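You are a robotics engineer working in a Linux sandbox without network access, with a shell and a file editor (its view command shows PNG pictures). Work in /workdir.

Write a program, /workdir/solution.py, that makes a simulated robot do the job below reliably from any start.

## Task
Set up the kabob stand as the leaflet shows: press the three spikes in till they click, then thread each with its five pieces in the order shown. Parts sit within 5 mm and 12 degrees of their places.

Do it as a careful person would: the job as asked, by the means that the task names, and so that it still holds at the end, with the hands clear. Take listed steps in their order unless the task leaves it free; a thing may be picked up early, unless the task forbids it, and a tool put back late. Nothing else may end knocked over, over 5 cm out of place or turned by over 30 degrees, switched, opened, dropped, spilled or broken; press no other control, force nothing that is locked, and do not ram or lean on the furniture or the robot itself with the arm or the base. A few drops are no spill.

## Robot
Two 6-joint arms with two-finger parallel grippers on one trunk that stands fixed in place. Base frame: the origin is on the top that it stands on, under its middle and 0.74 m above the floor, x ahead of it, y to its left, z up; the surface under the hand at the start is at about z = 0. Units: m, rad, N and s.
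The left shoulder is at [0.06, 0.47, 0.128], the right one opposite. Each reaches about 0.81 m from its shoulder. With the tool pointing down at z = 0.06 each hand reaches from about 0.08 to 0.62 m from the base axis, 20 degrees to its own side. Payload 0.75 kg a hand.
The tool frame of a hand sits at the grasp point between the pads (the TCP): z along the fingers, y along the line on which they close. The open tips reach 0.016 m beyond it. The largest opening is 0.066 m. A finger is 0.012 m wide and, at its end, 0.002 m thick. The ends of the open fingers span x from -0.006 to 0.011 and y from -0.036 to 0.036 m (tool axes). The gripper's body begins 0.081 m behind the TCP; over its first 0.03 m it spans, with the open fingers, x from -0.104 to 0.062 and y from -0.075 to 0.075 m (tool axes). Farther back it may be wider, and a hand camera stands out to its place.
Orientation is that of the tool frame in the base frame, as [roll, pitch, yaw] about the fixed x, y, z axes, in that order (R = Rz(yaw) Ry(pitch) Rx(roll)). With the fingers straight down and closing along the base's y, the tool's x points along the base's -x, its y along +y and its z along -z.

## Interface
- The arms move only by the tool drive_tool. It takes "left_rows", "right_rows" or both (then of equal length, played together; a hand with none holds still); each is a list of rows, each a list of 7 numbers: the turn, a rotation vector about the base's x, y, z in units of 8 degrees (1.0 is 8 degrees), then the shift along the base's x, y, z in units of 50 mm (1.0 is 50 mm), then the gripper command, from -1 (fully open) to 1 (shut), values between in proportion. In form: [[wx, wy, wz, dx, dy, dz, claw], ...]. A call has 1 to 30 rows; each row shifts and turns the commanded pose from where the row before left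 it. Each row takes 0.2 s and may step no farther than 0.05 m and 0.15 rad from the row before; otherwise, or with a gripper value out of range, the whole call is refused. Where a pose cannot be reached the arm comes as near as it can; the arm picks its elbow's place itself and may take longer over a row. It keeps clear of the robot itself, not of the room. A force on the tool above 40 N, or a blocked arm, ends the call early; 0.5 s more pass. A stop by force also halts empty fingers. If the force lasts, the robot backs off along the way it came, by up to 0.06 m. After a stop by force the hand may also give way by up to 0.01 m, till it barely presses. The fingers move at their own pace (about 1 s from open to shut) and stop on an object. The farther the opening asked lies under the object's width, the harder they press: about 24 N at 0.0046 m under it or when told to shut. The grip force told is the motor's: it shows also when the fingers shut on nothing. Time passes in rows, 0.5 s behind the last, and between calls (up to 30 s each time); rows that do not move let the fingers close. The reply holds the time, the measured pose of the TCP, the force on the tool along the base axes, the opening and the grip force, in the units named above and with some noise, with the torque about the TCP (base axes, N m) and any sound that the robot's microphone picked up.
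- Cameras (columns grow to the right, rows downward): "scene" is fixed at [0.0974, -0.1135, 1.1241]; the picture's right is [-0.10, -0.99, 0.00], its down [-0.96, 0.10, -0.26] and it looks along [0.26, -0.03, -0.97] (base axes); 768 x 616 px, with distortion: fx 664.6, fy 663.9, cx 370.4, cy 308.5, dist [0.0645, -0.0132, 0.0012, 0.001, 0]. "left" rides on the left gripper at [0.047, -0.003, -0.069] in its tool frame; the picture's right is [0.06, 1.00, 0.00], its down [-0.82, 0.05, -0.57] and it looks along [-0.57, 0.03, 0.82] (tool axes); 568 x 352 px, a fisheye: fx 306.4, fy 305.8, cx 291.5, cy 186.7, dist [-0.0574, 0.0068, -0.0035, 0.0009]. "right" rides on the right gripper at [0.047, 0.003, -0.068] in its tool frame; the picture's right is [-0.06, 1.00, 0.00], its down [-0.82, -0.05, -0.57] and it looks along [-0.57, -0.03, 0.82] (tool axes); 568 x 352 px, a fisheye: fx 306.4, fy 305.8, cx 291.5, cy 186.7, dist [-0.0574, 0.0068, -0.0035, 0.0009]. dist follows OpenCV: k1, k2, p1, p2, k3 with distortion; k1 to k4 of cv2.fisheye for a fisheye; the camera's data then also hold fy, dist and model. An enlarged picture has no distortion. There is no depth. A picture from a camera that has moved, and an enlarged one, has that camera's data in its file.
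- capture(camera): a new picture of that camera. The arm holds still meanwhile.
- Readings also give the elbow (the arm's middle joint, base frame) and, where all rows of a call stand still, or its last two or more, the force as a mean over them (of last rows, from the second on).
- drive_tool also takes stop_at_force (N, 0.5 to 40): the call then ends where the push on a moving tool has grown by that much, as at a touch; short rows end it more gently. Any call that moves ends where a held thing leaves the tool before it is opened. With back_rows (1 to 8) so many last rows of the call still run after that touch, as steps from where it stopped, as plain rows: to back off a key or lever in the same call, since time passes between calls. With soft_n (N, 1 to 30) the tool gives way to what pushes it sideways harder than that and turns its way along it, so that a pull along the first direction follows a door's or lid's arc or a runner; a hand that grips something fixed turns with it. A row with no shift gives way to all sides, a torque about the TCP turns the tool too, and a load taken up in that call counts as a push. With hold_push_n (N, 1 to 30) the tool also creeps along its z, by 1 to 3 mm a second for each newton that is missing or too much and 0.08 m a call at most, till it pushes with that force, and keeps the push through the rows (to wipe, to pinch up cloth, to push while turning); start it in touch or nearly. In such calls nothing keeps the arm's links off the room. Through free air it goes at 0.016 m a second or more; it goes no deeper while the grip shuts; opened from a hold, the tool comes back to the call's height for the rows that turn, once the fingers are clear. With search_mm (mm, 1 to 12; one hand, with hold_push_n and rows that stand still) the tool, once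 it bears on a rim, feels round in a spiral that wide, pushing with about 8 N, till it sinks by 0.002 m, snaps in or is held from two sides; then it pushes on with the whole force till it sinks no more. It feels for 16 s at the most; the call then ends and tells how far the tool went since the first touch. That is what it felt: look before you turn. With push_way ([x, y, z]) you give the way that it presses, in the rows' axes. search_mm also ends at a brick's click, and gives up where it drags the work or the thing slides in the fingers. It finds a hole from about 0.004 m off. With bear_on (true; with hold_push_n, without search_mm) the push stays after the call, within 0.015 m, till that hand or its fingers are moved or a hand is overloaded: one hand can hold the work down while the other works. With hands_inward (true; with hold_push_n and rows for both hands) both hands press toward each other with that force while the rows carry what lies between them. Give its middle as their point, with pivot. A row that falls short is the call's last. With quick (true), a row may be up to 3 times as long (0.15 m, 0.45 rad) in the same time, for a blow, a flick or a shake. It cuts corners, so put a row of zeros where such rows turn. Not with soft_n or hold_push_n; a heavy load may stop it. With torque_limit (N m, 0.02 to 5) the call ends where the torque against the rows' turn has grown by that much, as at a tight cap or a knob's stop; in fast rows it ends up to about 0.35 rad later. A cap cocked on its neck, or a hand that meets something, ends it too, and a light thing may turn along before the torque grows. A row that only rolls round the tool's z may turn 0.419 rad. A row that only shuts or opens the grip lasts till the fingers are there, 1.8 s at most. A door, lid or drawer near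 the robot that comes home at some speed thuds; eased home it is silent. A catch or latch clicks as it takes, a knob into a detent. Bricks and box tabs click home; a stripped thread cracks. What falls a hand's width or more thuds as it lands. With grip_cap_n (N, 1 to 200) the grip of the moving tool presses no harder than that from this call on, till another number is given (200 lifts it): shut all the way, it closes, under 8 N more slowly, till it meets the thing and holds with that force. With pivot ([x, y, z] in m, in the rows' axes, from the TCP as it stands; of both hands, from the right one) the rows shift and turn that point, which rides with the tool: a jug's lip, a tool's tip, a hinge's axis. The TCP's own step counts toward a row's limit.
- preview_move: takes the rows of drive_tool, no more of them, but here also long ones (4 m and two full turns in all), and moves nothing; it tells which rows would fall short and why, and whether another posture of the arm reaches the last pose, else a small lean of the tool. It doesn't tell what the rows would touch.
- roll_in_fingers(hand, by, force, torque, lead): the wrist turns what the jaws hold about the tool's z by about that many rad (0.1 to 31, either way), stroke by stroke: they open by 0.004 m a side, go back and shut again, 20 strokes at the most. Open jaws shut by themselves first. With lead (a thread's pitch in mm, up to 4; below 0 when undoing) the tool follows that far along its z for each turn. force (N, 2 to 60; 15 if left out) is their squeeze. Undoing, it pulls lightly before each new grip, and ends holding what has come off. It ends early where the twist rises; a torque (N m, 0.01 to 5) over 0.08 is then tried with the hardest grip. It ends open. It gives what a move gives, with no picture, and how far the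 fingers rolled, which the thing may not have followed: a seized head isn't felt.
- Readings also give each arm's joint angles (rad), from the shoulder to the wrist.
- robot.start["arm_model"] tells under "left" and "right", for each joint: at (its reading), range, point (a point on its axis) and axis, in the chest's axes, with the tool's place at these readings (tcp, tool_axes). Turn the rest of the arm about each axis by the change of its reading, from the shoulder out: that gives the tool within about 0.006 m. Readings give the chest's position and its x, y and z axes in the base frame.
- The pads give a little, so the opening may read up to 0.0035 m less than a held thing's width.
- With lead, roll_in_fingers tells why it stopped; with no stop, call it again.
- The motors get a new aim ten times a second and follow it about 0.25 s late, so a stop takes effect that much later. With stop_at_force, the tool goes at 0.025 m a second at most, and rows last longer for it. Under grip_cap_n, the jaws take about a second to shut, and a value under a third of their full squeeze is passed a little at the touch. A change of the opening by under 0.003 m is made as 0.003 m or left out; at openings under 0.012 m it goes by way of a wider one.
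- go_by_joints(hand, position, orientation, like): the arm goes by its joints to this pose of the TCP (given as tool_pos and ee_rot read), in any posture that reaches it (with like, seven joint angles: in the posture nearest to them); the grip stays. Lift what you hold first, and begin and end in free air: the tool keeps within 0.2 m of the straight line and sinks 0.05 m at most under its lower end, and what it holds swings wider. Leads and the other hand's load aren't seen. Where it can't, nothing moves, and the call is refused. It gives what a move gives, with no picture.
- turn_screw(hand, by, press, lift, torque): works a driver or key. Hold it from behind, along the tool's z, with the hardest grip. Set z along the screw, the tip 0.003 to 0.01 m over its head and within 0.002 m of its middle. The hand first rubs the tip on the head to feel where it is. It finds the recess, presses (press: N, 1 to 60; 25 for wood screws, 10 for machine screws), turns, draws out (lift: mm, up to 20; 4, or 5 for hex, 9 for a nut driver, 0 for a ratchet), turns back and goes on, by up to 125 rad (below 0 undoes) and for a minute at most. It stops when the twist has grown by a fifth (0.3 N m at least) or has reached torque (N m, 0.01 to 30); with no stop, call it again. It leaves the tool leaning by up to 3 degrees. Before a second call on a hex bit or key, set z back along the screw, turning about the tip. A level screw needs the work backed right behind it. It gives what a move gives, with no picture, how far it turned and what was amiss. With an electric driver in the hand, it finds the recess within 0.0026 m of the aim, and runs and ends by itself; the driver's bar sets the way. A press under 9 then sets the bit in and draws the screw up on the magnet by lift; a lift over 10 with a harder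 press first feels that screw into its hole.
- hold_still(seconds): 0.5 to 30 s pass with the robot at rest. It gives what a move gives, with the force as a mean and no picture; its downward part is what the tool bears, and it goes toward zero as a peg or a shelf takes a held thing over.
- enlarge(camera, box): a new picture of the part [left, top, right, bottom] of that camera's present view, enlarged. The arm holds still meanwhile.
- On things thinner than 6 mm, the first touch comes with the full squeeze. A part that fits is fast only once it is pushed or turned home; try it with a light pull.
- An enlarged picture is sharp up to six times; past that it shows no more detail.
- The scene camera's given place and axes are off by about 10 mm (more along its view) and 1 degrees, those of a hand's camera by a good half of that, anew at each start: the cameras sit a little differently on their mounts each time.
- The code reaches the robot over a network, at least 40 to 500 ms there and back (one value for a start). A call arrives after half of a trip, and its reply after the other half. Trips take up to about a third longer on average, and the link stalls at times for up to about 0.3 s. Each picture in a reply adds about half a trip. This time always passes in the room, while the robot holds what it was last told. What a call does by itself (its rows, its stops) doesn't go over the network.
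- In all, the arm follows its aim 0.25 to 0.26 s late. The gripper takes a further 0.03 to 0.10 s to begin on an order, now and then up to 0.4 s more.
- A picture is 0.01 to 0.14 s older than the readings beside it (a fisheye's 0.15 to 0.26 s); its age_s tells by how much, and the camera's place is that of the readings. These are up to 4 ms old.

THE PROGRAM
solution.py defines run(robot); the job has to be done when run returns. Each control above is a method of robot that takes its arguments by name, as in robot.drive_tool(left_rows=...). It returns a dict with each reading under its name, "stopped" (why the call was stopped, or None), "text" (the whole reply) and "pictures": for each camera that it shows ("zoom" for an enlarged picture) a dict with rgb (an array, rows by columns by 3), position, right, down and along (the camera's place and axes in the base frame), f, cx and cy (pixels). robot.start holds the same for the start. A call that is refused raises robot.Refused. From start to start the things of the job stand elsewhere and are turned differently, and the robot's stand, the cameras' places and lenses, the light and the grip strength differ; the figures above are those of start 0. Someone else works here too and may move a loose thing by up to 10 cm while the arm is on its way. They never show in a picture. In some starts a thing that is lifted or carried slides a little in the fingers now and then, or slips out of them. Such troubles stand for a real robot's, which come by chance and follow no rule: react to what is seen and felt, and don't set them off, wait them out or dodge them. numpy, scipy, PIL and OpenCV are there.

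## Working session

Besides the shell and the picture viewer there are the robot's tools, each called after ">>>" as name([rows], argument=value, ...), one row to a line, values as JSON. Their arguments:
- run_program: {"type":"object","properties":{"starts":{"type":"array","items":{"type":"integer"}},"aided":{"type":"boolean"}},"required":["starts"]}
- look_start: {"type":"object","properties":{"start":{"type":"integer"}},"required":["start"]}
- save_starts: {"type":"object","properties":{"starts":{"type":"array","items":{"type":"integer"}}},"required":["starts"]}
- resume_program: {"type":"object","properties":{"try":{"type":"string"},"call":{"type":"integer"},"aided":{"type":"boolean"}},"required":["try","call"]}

Start 0 reads:
t: 0.0
left_tool_pos: [0.3379, 0.1005, 0.2126]
left_ee_rot: [3.129, -0.009, 3.136]
left_wrist_force: [-0.5, -0.1, -0.5]
left_wrist_torque: [-0.02, 0.02, -0.01]
left_width: 0.0659
left_grip_force: 0.0
left_joint angles: [0.925, 0.38, 0.0, 1.096, 0.0, 1.679, 0.92]
left_elbow: [0.1599, 0.3369, 0.3841]
right_tool_pos: [0.2831, -0.2112, 0.2835]
right_ee_rot: [-3.133, -0.007, -3.138]
right_wrist_force: [0.2, 0.0, 0.3]
right_wrist_torque: [0.02, 0.01, -0.02]
right_width: 0.0659
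right_grip_force: 0.1
right_joint angles: [0.86, -0.035, 0.0, 1.428, 0.0, 1.761, 0.855]
right_elbow: [0.0919, -0.4329, 0.4301]
chest position: [0.0001, -0.0001, 0.1282]
chest axes: [[1.0, 0.0, 0.0], [0.0, 1.0, 0.0], [0.0, 0.0, 1.0]]
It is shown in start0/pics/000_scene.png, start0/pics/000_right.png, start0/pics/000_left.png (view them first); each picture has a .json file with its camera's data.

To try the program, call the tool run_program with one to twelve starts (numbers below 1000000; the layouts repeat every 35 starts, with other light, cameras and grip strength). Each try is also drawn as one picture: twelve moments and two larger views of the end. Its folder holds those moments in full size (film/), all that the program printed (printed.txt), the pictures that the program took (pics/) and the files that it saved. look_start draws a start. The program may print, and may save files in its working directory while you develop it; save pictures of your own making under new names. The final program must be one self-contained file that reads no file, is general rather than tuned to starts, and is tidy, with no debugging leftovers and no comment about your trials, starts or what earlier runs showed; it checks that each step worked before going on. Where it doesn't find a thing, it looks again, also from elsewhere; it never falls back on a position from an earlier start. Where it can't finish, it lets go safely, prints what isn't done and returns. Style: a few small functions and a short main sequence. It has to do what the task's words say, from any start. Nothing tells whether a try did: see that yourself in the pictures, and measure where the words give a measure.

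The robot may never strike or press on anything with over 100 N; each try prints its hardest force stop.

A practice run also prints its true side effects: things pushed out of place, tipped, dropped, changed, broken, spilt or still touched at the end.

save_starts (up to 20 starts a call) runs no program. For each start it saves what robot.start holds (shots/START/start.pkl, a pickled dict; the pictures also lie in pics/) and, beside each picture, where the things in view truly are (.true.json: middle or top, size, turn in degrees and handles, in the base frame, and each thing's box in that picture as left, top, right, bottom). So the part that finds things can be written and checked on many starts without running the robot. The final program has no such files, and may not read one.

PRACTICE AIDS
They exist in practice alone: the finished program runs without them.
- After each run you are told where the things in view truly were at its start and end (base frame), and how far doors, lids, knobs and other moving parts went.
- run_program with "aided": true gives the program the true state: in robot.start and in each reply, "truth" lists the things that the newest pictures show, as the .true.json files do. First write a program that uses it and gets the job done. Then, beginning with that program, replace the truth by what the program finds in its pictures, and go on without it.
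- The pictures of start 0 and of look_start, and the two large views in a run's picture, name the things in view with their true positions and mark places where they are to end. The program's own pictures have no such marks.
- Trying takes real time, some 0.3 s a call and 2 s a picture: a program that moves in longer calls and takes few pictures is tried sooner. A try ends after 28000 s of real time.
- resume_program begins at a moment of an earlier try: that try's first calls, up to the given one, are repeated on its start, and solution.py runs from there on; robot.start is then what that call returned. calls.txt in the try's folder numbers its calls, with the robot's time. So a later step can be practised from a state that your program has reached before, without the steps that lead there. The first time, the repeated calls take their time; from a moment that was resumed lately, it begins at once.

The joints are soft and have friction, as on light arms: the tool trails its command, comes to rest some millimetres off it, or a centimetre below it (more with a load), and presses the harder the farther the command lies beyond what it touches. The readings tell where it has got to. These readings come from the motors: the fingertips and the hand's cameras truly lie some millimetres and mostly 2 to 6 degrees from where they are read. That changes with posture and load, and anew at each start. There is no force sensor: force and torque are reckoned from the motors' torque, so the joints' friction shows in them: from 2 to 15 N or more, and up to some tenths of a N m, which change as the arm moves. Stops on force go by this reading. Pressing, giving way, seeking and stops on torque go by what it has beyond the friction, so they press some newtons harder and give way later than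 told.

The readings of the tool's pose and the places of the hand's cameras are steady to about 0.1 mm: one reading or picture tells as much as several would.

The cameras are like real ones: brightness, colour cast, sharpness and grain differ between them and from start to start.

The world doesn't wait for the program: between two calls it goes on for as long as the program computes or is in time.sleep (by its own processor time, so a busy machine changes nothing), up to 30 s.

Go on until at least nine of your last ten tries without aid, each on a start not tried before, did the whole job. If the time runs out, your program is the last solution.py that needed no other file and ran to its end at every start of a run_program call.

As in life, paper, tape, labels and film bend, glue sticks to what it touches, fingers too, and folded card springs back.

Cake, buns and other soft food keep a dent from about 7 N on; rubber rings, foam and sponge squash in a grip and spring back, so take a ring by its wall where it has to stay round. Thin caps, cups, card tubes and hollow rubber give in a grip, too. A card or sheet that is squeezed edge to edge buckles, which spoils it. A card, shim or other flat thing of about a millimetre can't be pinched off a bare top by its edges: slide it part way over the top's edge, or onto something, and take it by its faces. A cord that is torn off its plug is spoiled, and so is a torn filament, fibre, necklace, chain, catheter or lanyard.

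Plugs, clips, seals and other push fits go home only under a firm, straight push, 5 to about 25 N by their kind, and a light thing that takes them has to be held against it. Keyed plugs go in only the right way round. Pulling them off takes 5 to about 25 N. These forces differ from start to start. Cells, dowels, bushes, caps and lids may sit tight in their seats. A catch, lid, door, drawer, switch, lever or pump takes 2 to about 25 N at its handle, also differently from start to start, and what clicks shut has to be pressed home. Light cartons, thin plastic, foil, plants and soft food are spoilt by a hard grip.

```bash
cd /workdir; ls -laR . | head -50; cat start0/pics/*.json
```

```text
.:
total 16
drwxr-xr-x  4 agent agent 4096 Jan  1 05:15 .
drwxr-xr-x 22 root  root  4096 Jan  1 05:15 ..
drwxr-xr-x  2 agent agent 4096 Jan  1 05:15 pics
drwxr-xr-x  3 agent agent 4096 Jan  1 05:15 start0

./pics:
total 8
drwxr-xr-x 2 agent agent 4096 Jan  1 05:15 .
drwxr-xr-x 4 agent agent 4096 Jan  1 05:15 ..

./start0:
total 12
drwxr-xr-x 3 agent agent 4096 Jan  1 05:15 .
drwxr-xr-x 4 agent agent 4096 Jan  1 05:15 ..
drwxr-xr-x 2 agent agent 4096 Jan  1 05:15 pics

./start0/pics:
total 1136
drwxr-xr-x 2 agent agent   4096 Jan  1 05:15 .
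drwxr-xr-x 3 agent agent   4096 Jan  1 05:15 ..
-rw-r--r-- 1 agent agent    271 Jan  1  1970 000_left.json
-rw-r--r-- 1 agent agent 295173 Jan  1  1970 000_left.png
-rw-r--r-- 1 agent agent    278 Jan  1  1970 000_right.json
-rw-r--r-- 1 agent agent 243183 Jan  1  1970 000_right.png
-rw-r--r-- 1 agent agent    277 Jan  1  1970 000_scene.json
-rw-r--r-- 1 agent agent 593998 Jan  1  1970 000_scene.png
{"position": [0.292, 0.0962, 0.2812], "right": [-0.055, 0.9984, 0.01], "down": [0.8218, 0.0395, 0.5685], "along": [0.5672, 0.0395, -0.8227], "f": 306.4, "cx": 291.5, "cy": 186.7, "fy": 305.8, "dist": [-0.0574, 0.0068, -0.0035, 0.0009], "model": "fisheye", "age_s": 0.195}{"position": [0.2383, -0.2077, 0.3522], "right": [0.0552, 0.9984, -0.0121], "down": [0.8209, -0.0384, 0.5698], "along": [0.5684, -0.0415, -0.8217], "f": 306.4, "cx": 291.5, "cy": 186.7, "fy": 305.8, "dist": [-0.0574, 0.0068, -0.0035, 0.0009], "model": "fisheye", "age_s": 0.185}{"position": [0.0974, -0.1135, 1.1241], "right": [-0.1024, -0.9947, 0.0], "down": [-0.9606, 0.0989, -0.2596], "along": [0.2582, -0.0266, -0.9657], "f": 664.6, "cx": 370.4, "cy": 308.5, "fy": 663.9, "dist": [0.0645, -0.0132, 0.0012, 0.001, 0], "model": "radial", "age_s": 0.088}
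```

View /workdir/start0/pics/000_scene.png

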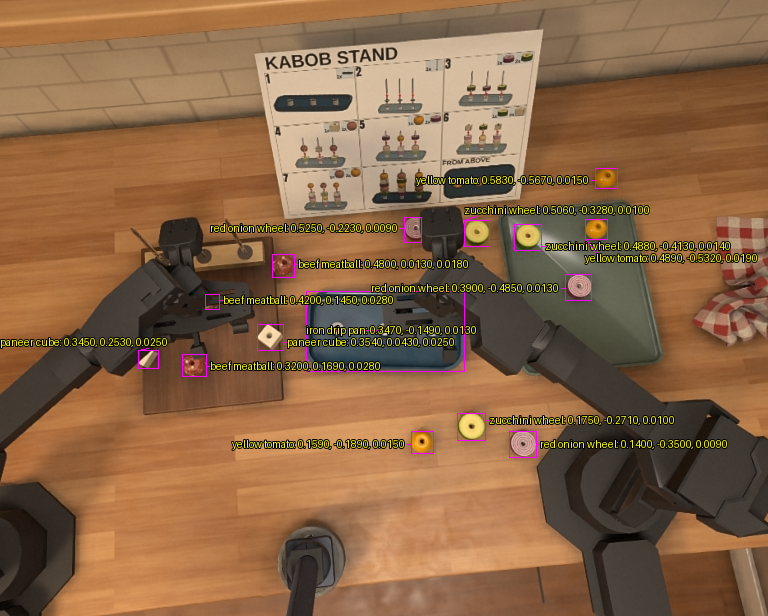

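View /workdir/start0/pics/000_right.png

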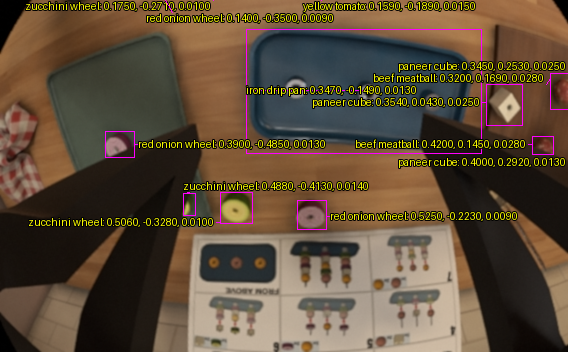

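View /workdir/start0/pics/000_left.png

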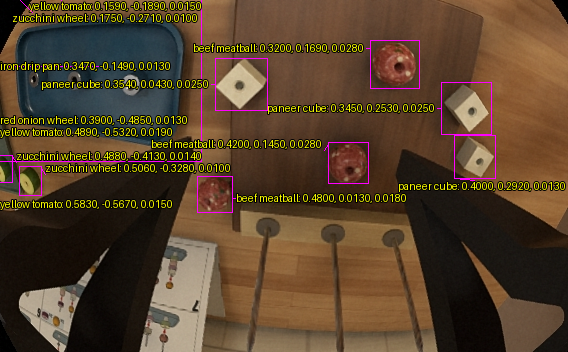

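>>> save_starts(starts=[0,1,2,3,4,5,6,7,8,9,10,11,12,13,14,15,16,17,18,19])

```text
shots/0: start.pkl, pics/000_scene.true.json, pics/000_right.true.json, pics/000_left.true.json
shots/1: start.pkl, pics/000_scene.true.json, pics/000_right.true.json, pics/000_left.true.json
shots/2: start.pkl, pics/000_scene.true.json, pics/000_right.true.json, pics/000_left.true.json
shots/3: start.pkl, pics/000_scene.true.json, pics/000_right.true.json, pics/000_left.true.json
shots/4: start.pkl, pics/000_scene.true.json, pics/000_right.true.json, pics/000_left.true.json
shots/5: start.pkl, pics/000_scene.true.json, pics/000_right.true.json, pics/000_left.true.json
shots/6: start.pkl, pics/000_scene.true.json, pics/000_right.true.json, pics/000_left.true.json
shots/7: start.pkl, pics/000_scene.true.json, pics/000_right.true.json, pics/000_left.true.json
shots/8: start.pkl, pics/000_scene.true.json, pics/000_right.true.json, pics/000_left.true.json
shots/9: start.pkl, pics/000_scene.true.json, pics/000_right.true.json, pics/000_left.true.json
shots/10: start.pkl, pics/000_scene.true.json, pics/000_right.true.json, pics/000_left.true.json
shots/11: start.pkl, pics/000_scene.true.json, pics/000_right.true.json, pics/000_left.true.json
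shots/12: start.pkl, pics/000_scene.true.json, pics/000_right.true.json, pics/000_left.true.json
shots/13: start.pkl, pics/000_scene.true.json, pics/000_right.true.json, pics/000_left.true.json
shots/14: start.pkl, pics/000_scene.true.json, pics/000_right.true.json, pics/000_left.true.json
shots/15: start.pkl, pics/000_scene.true.json, pics/000_right.true.json, pics/000_left.true.json
shots/16: start.pkl, pics/000_scene.true.json, pics/000_right.true.json, pics/000_left.true.json
shots/17: start.pkl, pics/000_scene.true.json, pics/000_right.true.json, pics/000_left.true.json
shots/18: start.pkl, pics/000_scene.true.json, pics/000_right.true.json, pics/000_left.true.json
shots/19: start.pkl, pics/000_scene.true.json, pics/000_right.true.json, pics/000_left.true.json
```

>>> look_start(start=1)

```text
t: 0.0
left_tool_pos: [0.3228, 0.7196, 0.204]
left_ee_rot: [-3.124, -0.021, -3.138]
left_wrist_force: [0.5, -0.5, 0.3]
left_wrist_torque: [0.02, -0.04, -0.02]
left_width: 0.066
left_grip_force: 0.0
left_joint angles: [-0.757, 0.031, 0.0, 1.614, -0.002, 1.524, -0.754]
left_elbow: [0.11, 0.5179, 0.4259]
right_tool_pos: [0.3247, -0.139, 0.2494]
right_ee_rot: [-3.131, -0.009, -3.135]
right_wrist_force: [0.5, 0.7, 0.3]
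right_wrist_torque: [0.02, 0.01, 0.05]
right_width: 0.066
right_grip_force: 0.2
right_joint angles: [0.897, 0.243, 0.0, 1.182, 0.0, 1.733, 0.89]
right_elbow: [0.1408, -0.3691, 0.405]
chest position: [0.0, -0.0, 0.1281]
chest axes: [[1.0, 0.0004, 0.0], [-0.0004, 1.0, 0.0], [0.0, 0.0, 1.0]]
pictures: runs/002_start1/pics/000_scene.png, runs/002_start1/pics/000_right.png, runs/002_start1/pics/000_left.png
```

```bash
cd /workdir; ls shots/0 shots/0/pics; cat shots/0/pics/000_scene.true.json; echo; cat shots/0/pics/000_left.true.json; python3 -c "
import pickle
d=pickle.load(open('shots/0/start.pkl','rb'))
for k,v in d.items():
    if k=='pictures':
        for c,p in v.items(): print(c,{a:(b if a!='rgb' else b.shape) for a,b in p.items()})
    else: print(k,v)
"; nproc; free -g; python3 -c "import cv2,scipy,numpy;print(cv2.__version__,scipy.__version__,numpy.__version__)"; pip list 2>/dev/null
```

```text
shots/0:
pics
start.pkl

shots/0/pics:
000_left.json
000_left.png
000_left.true.json
000_right.json
000_right.png
000_right.true.json
000_scene.json
000_scene.png
000_scene.true.json
{"time_s": 0.0, "things": [{"name": "iron drip pan", "centre": [0.347, -0.149, 0.013], "size": [0.26, 0.13, 0.026], "yaw": -97.0, "tilt": 0, "foot_top_z": [0.0, 0.026], "box": [306, 291, 464, 371]}, {"name": "zucchini wheel", "centre": [0.488, -0.413, 0.014], "size": [0.042, 0.042, 0.02], "yaw": -97.0, "tilt": 0, "foot_top_z": [0.004, 0.024], "box": [514, 224, 541, 250]}, {"name": "beef meatball", "centre": [0.32, 0.169, 0.028], "size": [0.038, 0.038, 0.032], "yaw": -10.0, "tilt": 0, "foot_top_z": [0.012, 0.044], "box": [182, 354, 206, 376]}, {"name": "red onion wheel", "centre": [0.525, -0.223, 0.009], "size": [0.04, 0.04, 0.017], "yaw": 171.0, "tilt": 0, "foot_top_z": [0.0, 0.017], "box":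 [404, 217, 421, 242]}, {"name": "paneer cube", "centre": [0.345, 0.253, 0.025], "size": [0.029, 0.029, 0.025], "yaw": 145.0, "tilt": 0, "foot_top_z": [0.012, 0.037], "box": [138, 350, 158, 368]}, {"name": "yellow tomato", "centre": [0.159, -0.189, 0.015], "size": [0.035, 0.035, 0.029], "yaw": 128.0, "tilt": 0, "foot_top_z": [0.0, 0.029], "box": [411, 431, 433, 453]}, {"name": "red onion wheel", "centre": [0.39, -0.485, 0.013], "size": [0.04, 0.04, 0.017], "yaw": -88.0, "tilt": 0, "foot_top_z": [0.004, 0.021], "box": [565, 274, 591, 300]}, {"name": "paneer cube", "centre": [0.4, 0.292, 0.013], "size": [0.029, 0.029, 0.025], "yaw": 75.0, "tilt": 0, "foot_top_z": [0.0, 0.025]}, {"name": "yellow tomato", "centre": [0.583, -0.567, 0.015], "size": [0.035, 0.035, 0.029], "yaw": 136.0, "tilt": 0, "foot_top_z": [0.0, 0.029], "box": [595, 168, 617, 188]}, {"name": "zucchini wheel", "centre": [0.506, -0.328, 0.01], "size": [0.042, 0.042, 0.02], "yaw": -60.0, "tilt": 0, "foot_top_z": [0.0, 0.02], "box": [464, 220, 489, 246]}, {"name": "beef meatball", "centre": [0.42, 0.145, 0.028], "size": [0.038, 0.038, 0.032], "yaw": -88.0, "tilt": 0, "foot_top_z": [0.012, 0.044], "box": [205, 294, 219, 309]}, {"name": "zucchini wheel", "centre": [0.175, -0.271, 0.01], "size": [0.042, 0.042, 0.02], "yaw": 61.0, "tilt": 0, "foot_top_z": [0.0, 0.02], "box": [457, 413, 485, 440]}, {"name": "beef meatball", "centre": [0.48, 0.013, 0.018], "size": [0.038, 0.038, 0.032], "yaw": -67.0, "tilt": 15, "foot_top_z": [-0.004, 0.04], "box": [272, 254, 294, 277]}, {"name": "red onion wheel", "centre": [0.14, -0.35, 0.009], "size": [0.04, 0.04, 0.017], "yaw": -71.0, "tilt": 0, "foot_top_z": [0.0, 0.017], "box": [509, 431, 536, 457]}, {"name": "paneer cube", "centre": [0.354, 0.043, 0.025], "size": [0.029, 0.029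, 0.025], "yaw": 138.0, "tilt": 0, "foot_top_z": [0.012, 0.037], "box": [257, 324, 283, 350]}, {"name": "yellow tomato", "centre": [0.489, -0.532, 0.019], "size": [0.035, 0.035, 0.029], "yaw": 109.0, "tilt": 0, "foot_top_z": [0.004, 0.033], "box": [585, 219, 607, 239]}]}
{"time_s": 0.0, "things": [{"name": "iron drip pan", "centre": [0.347, -0.149, 0.013], "size": [0.26, 0.13, 0.026], "yaw": -97.0, "tilt": 0, "foot_top_z": [0.0, 0.026], "box": [-5, -32, 201, 161]}, {"name": "zucchini wheel", "centre": [0.488, -0.413, 0.014], "size": [0.042, 0.042, 0.02], "yaw": -97.0, "tilt": 0, "foot_top_z": [0.004, 0.024], "box": [-7, 155, 12, 182]}, {"name": "beef meatball", "centre": [0.32, 0.169, 0.028], "size": [0.038, 0.038, 0.032], "yaw": -10.0, "tilt": 0, "foot_top_z": [0.012, 0.044], "box": [370, 40, 419, 88]}, {"name": "red onion wheel", "centre": [0.525, -0.223, 0.009], "size": [0.04, 0.04, 0.017], "yaw": 171.0, "tilt": 0, "foot_top_z": [0.0, 0.017]}, {"name": "paneer cube", "centre": [0.345, 0.253, 0.025], "size": [0.029, 0.029, 0.025], "yaw": 145.0, "tilt": 0, "foot_top_z": [0.012, 0.037], "box": [441, 82, 491, 134]}, {"name": "yellow tomato", "centre": [0.159, -0.189, 0.015], "size": [0.035, 0.035, 0.029], "yaw": 128.0, "tilt": 0, "foot_top_z": [0.0, 0.029], "box": [29, -91, 94, -32]}, {"name": "red onion wheel", "centre": [0.39, -0.485, 0.013], "size": [0.04, 0.04, 0.017], "yaw": -88.0, "tilt": 0, "foot_top_z": [0.004, 0.021], "box": [-29, 103, -15, 133]}, {"name": "paneer cube", "centre": [0.4, 0.292, 0.013], "size": [0.029, 0.029, 0.025], "yaw": 75.0, "tilt": 0, "foot_top_z": [0.0, 0.025], "box": [454, 135, 495, 178]}, {"name": "yellow tomato", "centre": [0.583, -0.567, 0.015], "size": [0.035, 0.035, 0.029], "yaw": 136.0, "tilt": 0, "foot_top_z": [0.0, 0.029], "box": [-19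, 193, -7, 207]}, {"name": "zucchini wheel", "centre": [0.506, -0.328, 0.01], "size": [0.042, 0.042, 0.02], "yaw": -60.0, "tilt": 0, "foot_top_z": [0.0, 0.02], "box": [19, 166, 41, 195]}, {"name": "beef meatball", "centre": [0.42, 0.145, 0.028], "size": [0.038, 0.038, 0.032], "yaw": -88.0, "tilt": 0, "foot_top_z": [0.012, 0.044], "box": [328, 142, 368, 183]}, {"name": "zucchini wheel", "centre": [0.175, -0.271, 0.01], "size": [0.042, 0.042, 0.02], "yaw": 61.0, "tilt": 0, "foot_top_z": [0.0, 0.02], "box": [12, -60, 53, -8]}, {"name": "beef meatball", "centre": [0.48, 0.013, 0.018], "size": [0.038, 0.038, 0.032], "yaw": -67.0, "tilt": 15, "foot_top_z": [-0.004, 0.04], "box": [197, 176, 232, 212]}, {"name": "red onion wheel", "centre": [0.14, -0.35, 0.009], "size": [0.04, 0.04, 0.017], "yaw": -71.0, "tilt": 0, "foot_top_z": [0.0, 0.017]}, {"name": "paneer cube", "centre": [0.354, 0.043, 0.025], "size": [0.029, 0.029, 0.025], "yaw": 138.0, "tilt": 0, "foot_top_z": [0.012, 0.037], "box": [215, 58, 267, 110]}, {"name": "yellow tomato", "centre": [0.489, -0.532, 0.019], "size": [0.035, 0.035, 0.029], "yaw": 109.0, "tilt": 0, "foot_top_z": [0.004, 0.033], "box": [-29, 157, -16, 176]}]}stopped None
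text t: 0.0
left_tool_pos: [0.3379, 0.1005, 0.2126]
left_ee_rot: [3.129, -0.009, 3.136]
left_wrist_force: [-0.5, -0.1, -0.5]
left_wrist_torque: [-0.02, 0.02, -0.01]
left_width: 0.0659
left_grip_force: 0.0
left_joint angles: [0.925, 0.38, 0.0, 1.096, 0.0, 1.679, 0.92]
left_elbow: [0.1599, 0.3369, 0.3841]
right_tool_pos: [0.2831, -0.2112, 0.2835]
right_ee_rot: [-3.133, -0.007, -3.138]
right_wrist_force: [0.2, 0.0, 0.3]
right_wrist_torque: [0.02, 0.01, -0.02]
right_width: 0.0659
right_grip_force: 0.1
right_joint angles: [0.86, -0.035, 0.0, 1.428, 0.0, 1.761, 0.855]
right_elbow: [0.0919, -0.4329, 0.4301]
chest position: [0.0001, -0.0001, 0.1282]
chest axes: [[1.0, 0.0, 0.0], [0.0, 1.0, 0.0], [0.0, 0.0, 1.0]]
t 0.0
left_tool_pos [0.3379, 0.1005, 0.2126]
left_ee_rot [3.129, -0.009, 3.136]
left_wrist_force [-0.5, -0.1, -0.5]
left_wrist_torque [-0.02, 0.02, -0.01]
left_width 0.0659
left_grip_force 0.0
left_joint angles [0.925, 0.38, 0.0, 1.096, 0.0, 1.679, 0.92]
left_elbow [0.1599, 0.3369, 0.3841]
right_tool_pos [0.2831, -0.2112, 0.2835]
right_ee_rot [-3.133, -0.007, -3.138]
right_wrist_force [0.2, 0.0, 0.3]
right_wrist_torque [0.02, 0.01, -0.02]
right_width 0.0659
right_grip_force 0.1
right_joint angles [0.86, -0.035, 0.0, 1.428, 0.0, 1.761, 0.855]
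right_elbow [0.0919, -0.4329, 0.4301]
chest position [0.0001, -0.0001, 0.1282]
chest axes [[1.0, 0.0, 0.0], [0.0, 1.0, 0.0], [0.0, 0.0, 1.0]]
scene {'position': array([ 0.0974, -0.1135,  1.1241]), 'right': array([-0.1024, -0.9947,  0.    ]), 'down': array([-0.9606,  0.0989, -0.2596]), 'along': array([ 0.2582, -0.0266, -0.9657]), 'f': 664.6, 'cx': 370.4, 'cy': 308.5, 'fy': 663.9, 'dist': array([ 0.0645, -0.0132,  0.0012,  0.001 ,  0.    ]), 'model': 'radial', 'age_s': 0.088, 'rgb': (616, 768, 3)}
right {'position': array([ 0.2383, -0.2077,  0.3522]), 'right': array([ 0.0552,  0.9984, -0.0121]), 'down': array([ 0.8209, -0.0384,  0.5698]), 'along': array([ 0.5684, -0.0415, -0.8217]), 'f': 306.4, 'cx': 291.5, 'cy': 186.7, 'fy': 305.8, 'dist': array([-0.0574,  0.0068, -0.0035,  0.0009]), 'model': 'fisheye', 'age_s': 0.185, 'rgb': (352, 568, 3)}
left {'position': array([0.292 , 0.0962, 0.2812]), 'right': array([-0.055 ,  0.9984,  0.01  ]), 'down': array([0.8218, 0.0395, 0.5685]), 'along': array([ 0.5672,  0.0395, -0.8227]), 'f': 306.4, 'cx': 291.5, 'cy': 186.7, 'fy': 305.8, 'dist': array([-0.0574,  0.0068, -0.0035,  0.0009]), 'model': 'fisheye', 'age_s': 0.195, 'rgb': (352, 568, 3)}
arm_model {'left': {'at': [0.92572, 0.38083, 0.0, 1.09624, 0.00052, 1.6797, 0.91961], 'range': [[-3.05433, 3.05433], [-1.81514, 1.22173], [0.0, 0.0], [0.03491, 3.10669], [-3.05433, 3.05433], [-1.8326, 2.19911], [-3.05433, 3.05433]], 'point': [[0.06, 0.47, -0.048], [0.06, 0.47, 0.0], [0.06, 0.47, 0.0], [0.1603, 0.3367, 0.2564], [0.28, 0.1776, 0.2751], [0.3399, 0.0981, 0.2844], [0.3389, 0.0993, 0.1797]], 'axis': [[0.0, 0.0, -1.0], [0.799, 0.6013, 0.0], [0.0, 0.0, 0.0], [0.799, 0.6013, 0.0], [-0.5986, 0.7955, -0.0935], [0.7991, 0.6012, -0.0005], [0.0096, -0.0119, 0.9999]], 'slides': [False, False, False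, False, False, False, False], 'tcp': [0.338, 0.1004, 0.0847], 'tool_axes': [[-0.9999, 0.0053, 0.0089], [0.0054, 0.9999, 0.0119], [-0.0088, 0.0119, -0.9999]]}, 'right': {'at': [0.85975, -0.03491, 0.0, 1.4275, 0.0, 1.76156, 0.85504], 'range': [[-3.05433, 3.05433], [-1.81514, 1.22173], [0.0, 0.0], [0.03491, 3.10669], [-3.05433, 3.05433], [-1.8326, 2.19911], [-3.05433, 3.05433]], 'point': [[0.06, -0.47, -0.048], [0.06, -0.47, 0.0], [0.06, -0.47, 0.0], [0.092, -0.4328, 0.3019], [0.2205, -0.2837, 0.3374], [0.2847, -0.2092, 0.3551], [0.2839, -0.2101, 0.2504]], 'axis': [[0.0, 0.0, 1.0], [-0.7576, 0.6527, 0.0], [0.0, 0.0, 0.0], [-0.7576, 0.6527, 0.0], [0.6424, 0.7456, 0.1772], [-0.7576, 0.6527, 0.0], [-0.0082, -0.0095, -0.9999]], 'slides': [False, False, False, False, False, False, False], 'tcp': [0.2832, -0.2111, 0.1554], 'tool_axes': [[-1.0, -0.0038, 0.0074], [-0.0039, 0.9999, -0.0095], [-0.0074, -0.0095, -0.9999]]}}
2
               total        used        free      shared  buff/cache   available
Mem:               3           0           3           0           0           3
Swap:              0           0           0
4.12.0 1.16.1 2.3.5
```

View /workdir/runs/002_start1/pics/000_scene.png

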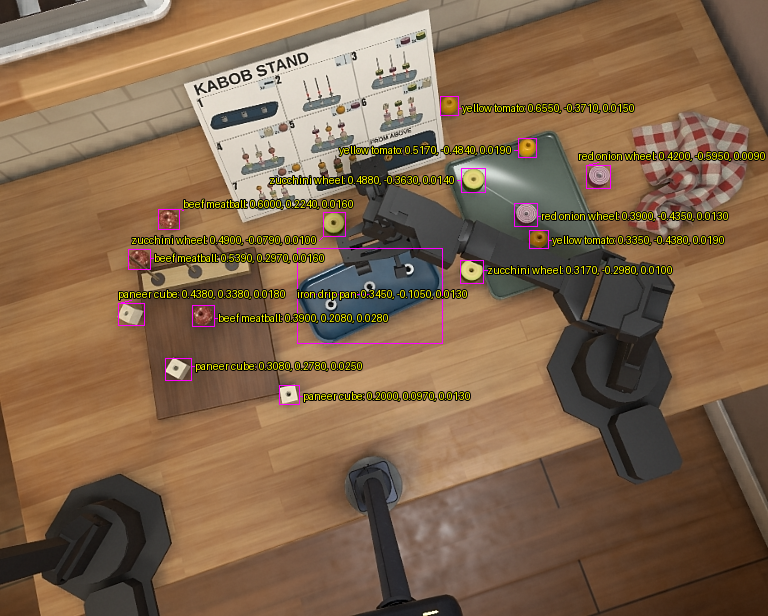

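```bash
cd /workdir; mkdir -p dev; cat > dev/mont.py <<'E'
import pickle,cv2,numpy as np,sys
ids=[int(a) for a in sys.argv[2:]]
ims=[]
for i in ids:
    d=pickle.load(open(f'shots/{i}/start.pkl','rb'))
    im=d['pictures']['scene']['rgb'][:,:,::-1].copy()
    cv2.putText(im,str(i),(10,30),0,1,(0,255,255),2)
    ims.append(im)
while len(ims)%2: ims.append(ims[0]*0)
cv2.imwrite(sys.argv[1],np.vstack([np.hstack(ims[i:i+2]) for i in range(0,len(ims),2)]))
E
python3 dev/mont.py dev/m0.png 2 3 4 5; python3 dev/mont.py dev/m1.png 6 7 8 9;python3 dev/mont.py dev/m2.png 10 11 12 13
```

```text
(no output)
```

View /workdir/dev/m0.png

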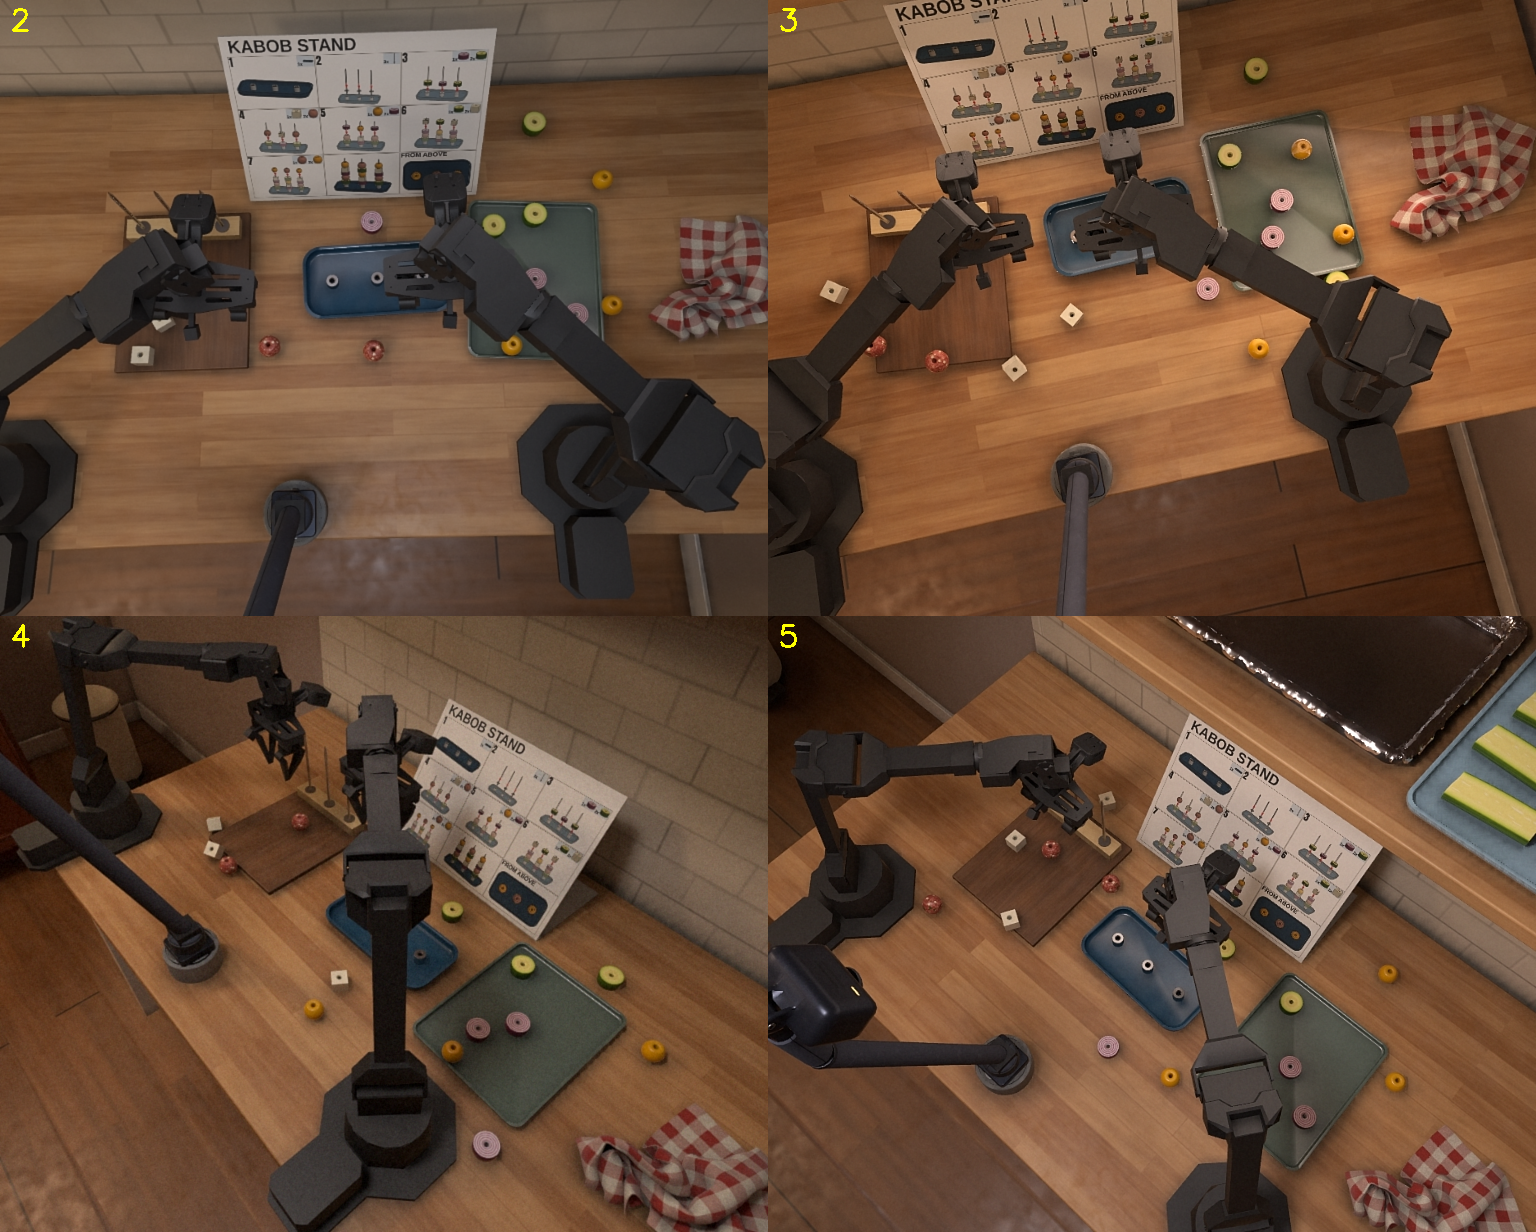

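View /workdir/dev/m1.png

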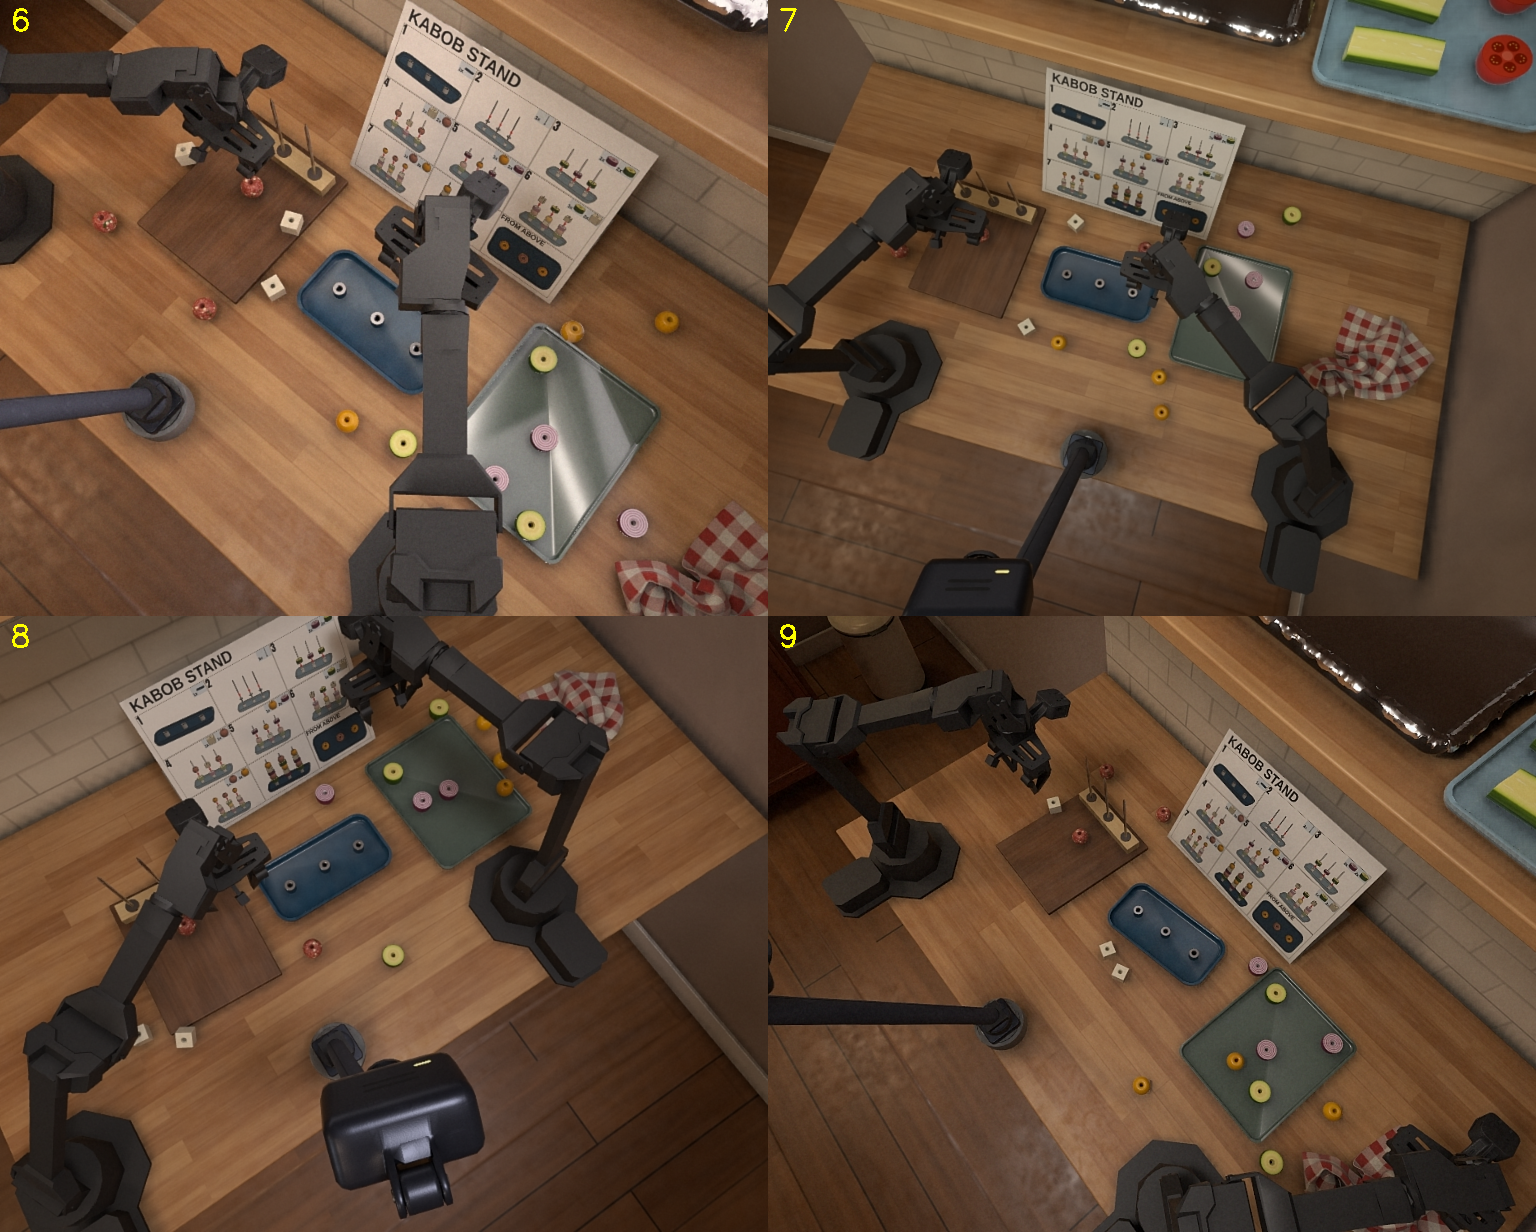

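>>> save_starts(starts=[20,21,22,23,24,25,26,27,28,29,30,31,32,33,34])

```text
shots/20: start.pkl, pics/000_scene.true.json, pics/000_right.true.json, pics/000_left.true.json
shots/21: start.pkl, pics/000_scene.true.json, pics/000_right.true.json, pics/000_left.true.json
shots/22: start.pkl, pics/000_scene.true.json, pics/000_right.true.json, pics/000_left.true.json
shots/23: start.pkl, pics/000_scene.true.json, pics/000_right.true.json, pics/000_left.true.json
shots/24: start.pkl, pics/000_scene.true.json, pics/000_right.true.json, pics/000_left.true.json
shots/25: start.pkl, pics/000_scene.true.json, pics/000_right.true.json, pics/000_left.true.json
shots/26: start.pkl, pics/000_scene.true.json, pics/000_right.true.json, pics/000_left.true.json
shots/27: start.pkl, pics/000_scene.true.json, pics/000_right.true.json, pics/000_left.true.json
shots/28: start.pkl, pics/000_scene.true.json, pics/000_right.true.json, pics/000_left.true.json
shots/29: start.pkl, pics/000_scene.true.json, pics/000_right.true.json, pics/000_left.true.json
shots/30: start.pkl, pics/000_scene.true.json, pics/000_right.true.json, pics/000_left.true.json
shots/31: start.pkl, pics/000_scene.true.json, pics/000_right.true.json, pics/000_left.true.json
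shots/32: start.pkl, pics/000_scene.true.json, pics/000_right.true.json, pics/000_left.true.json
shots/33: start.pkl, pics/000_scene.true.json, pics/000_right.true.json, pics/000_left.true.json
shots/34: start.pkl, pics/000_scene.true.json, pics/000_right.true.json, pics/000_left.true.json
```

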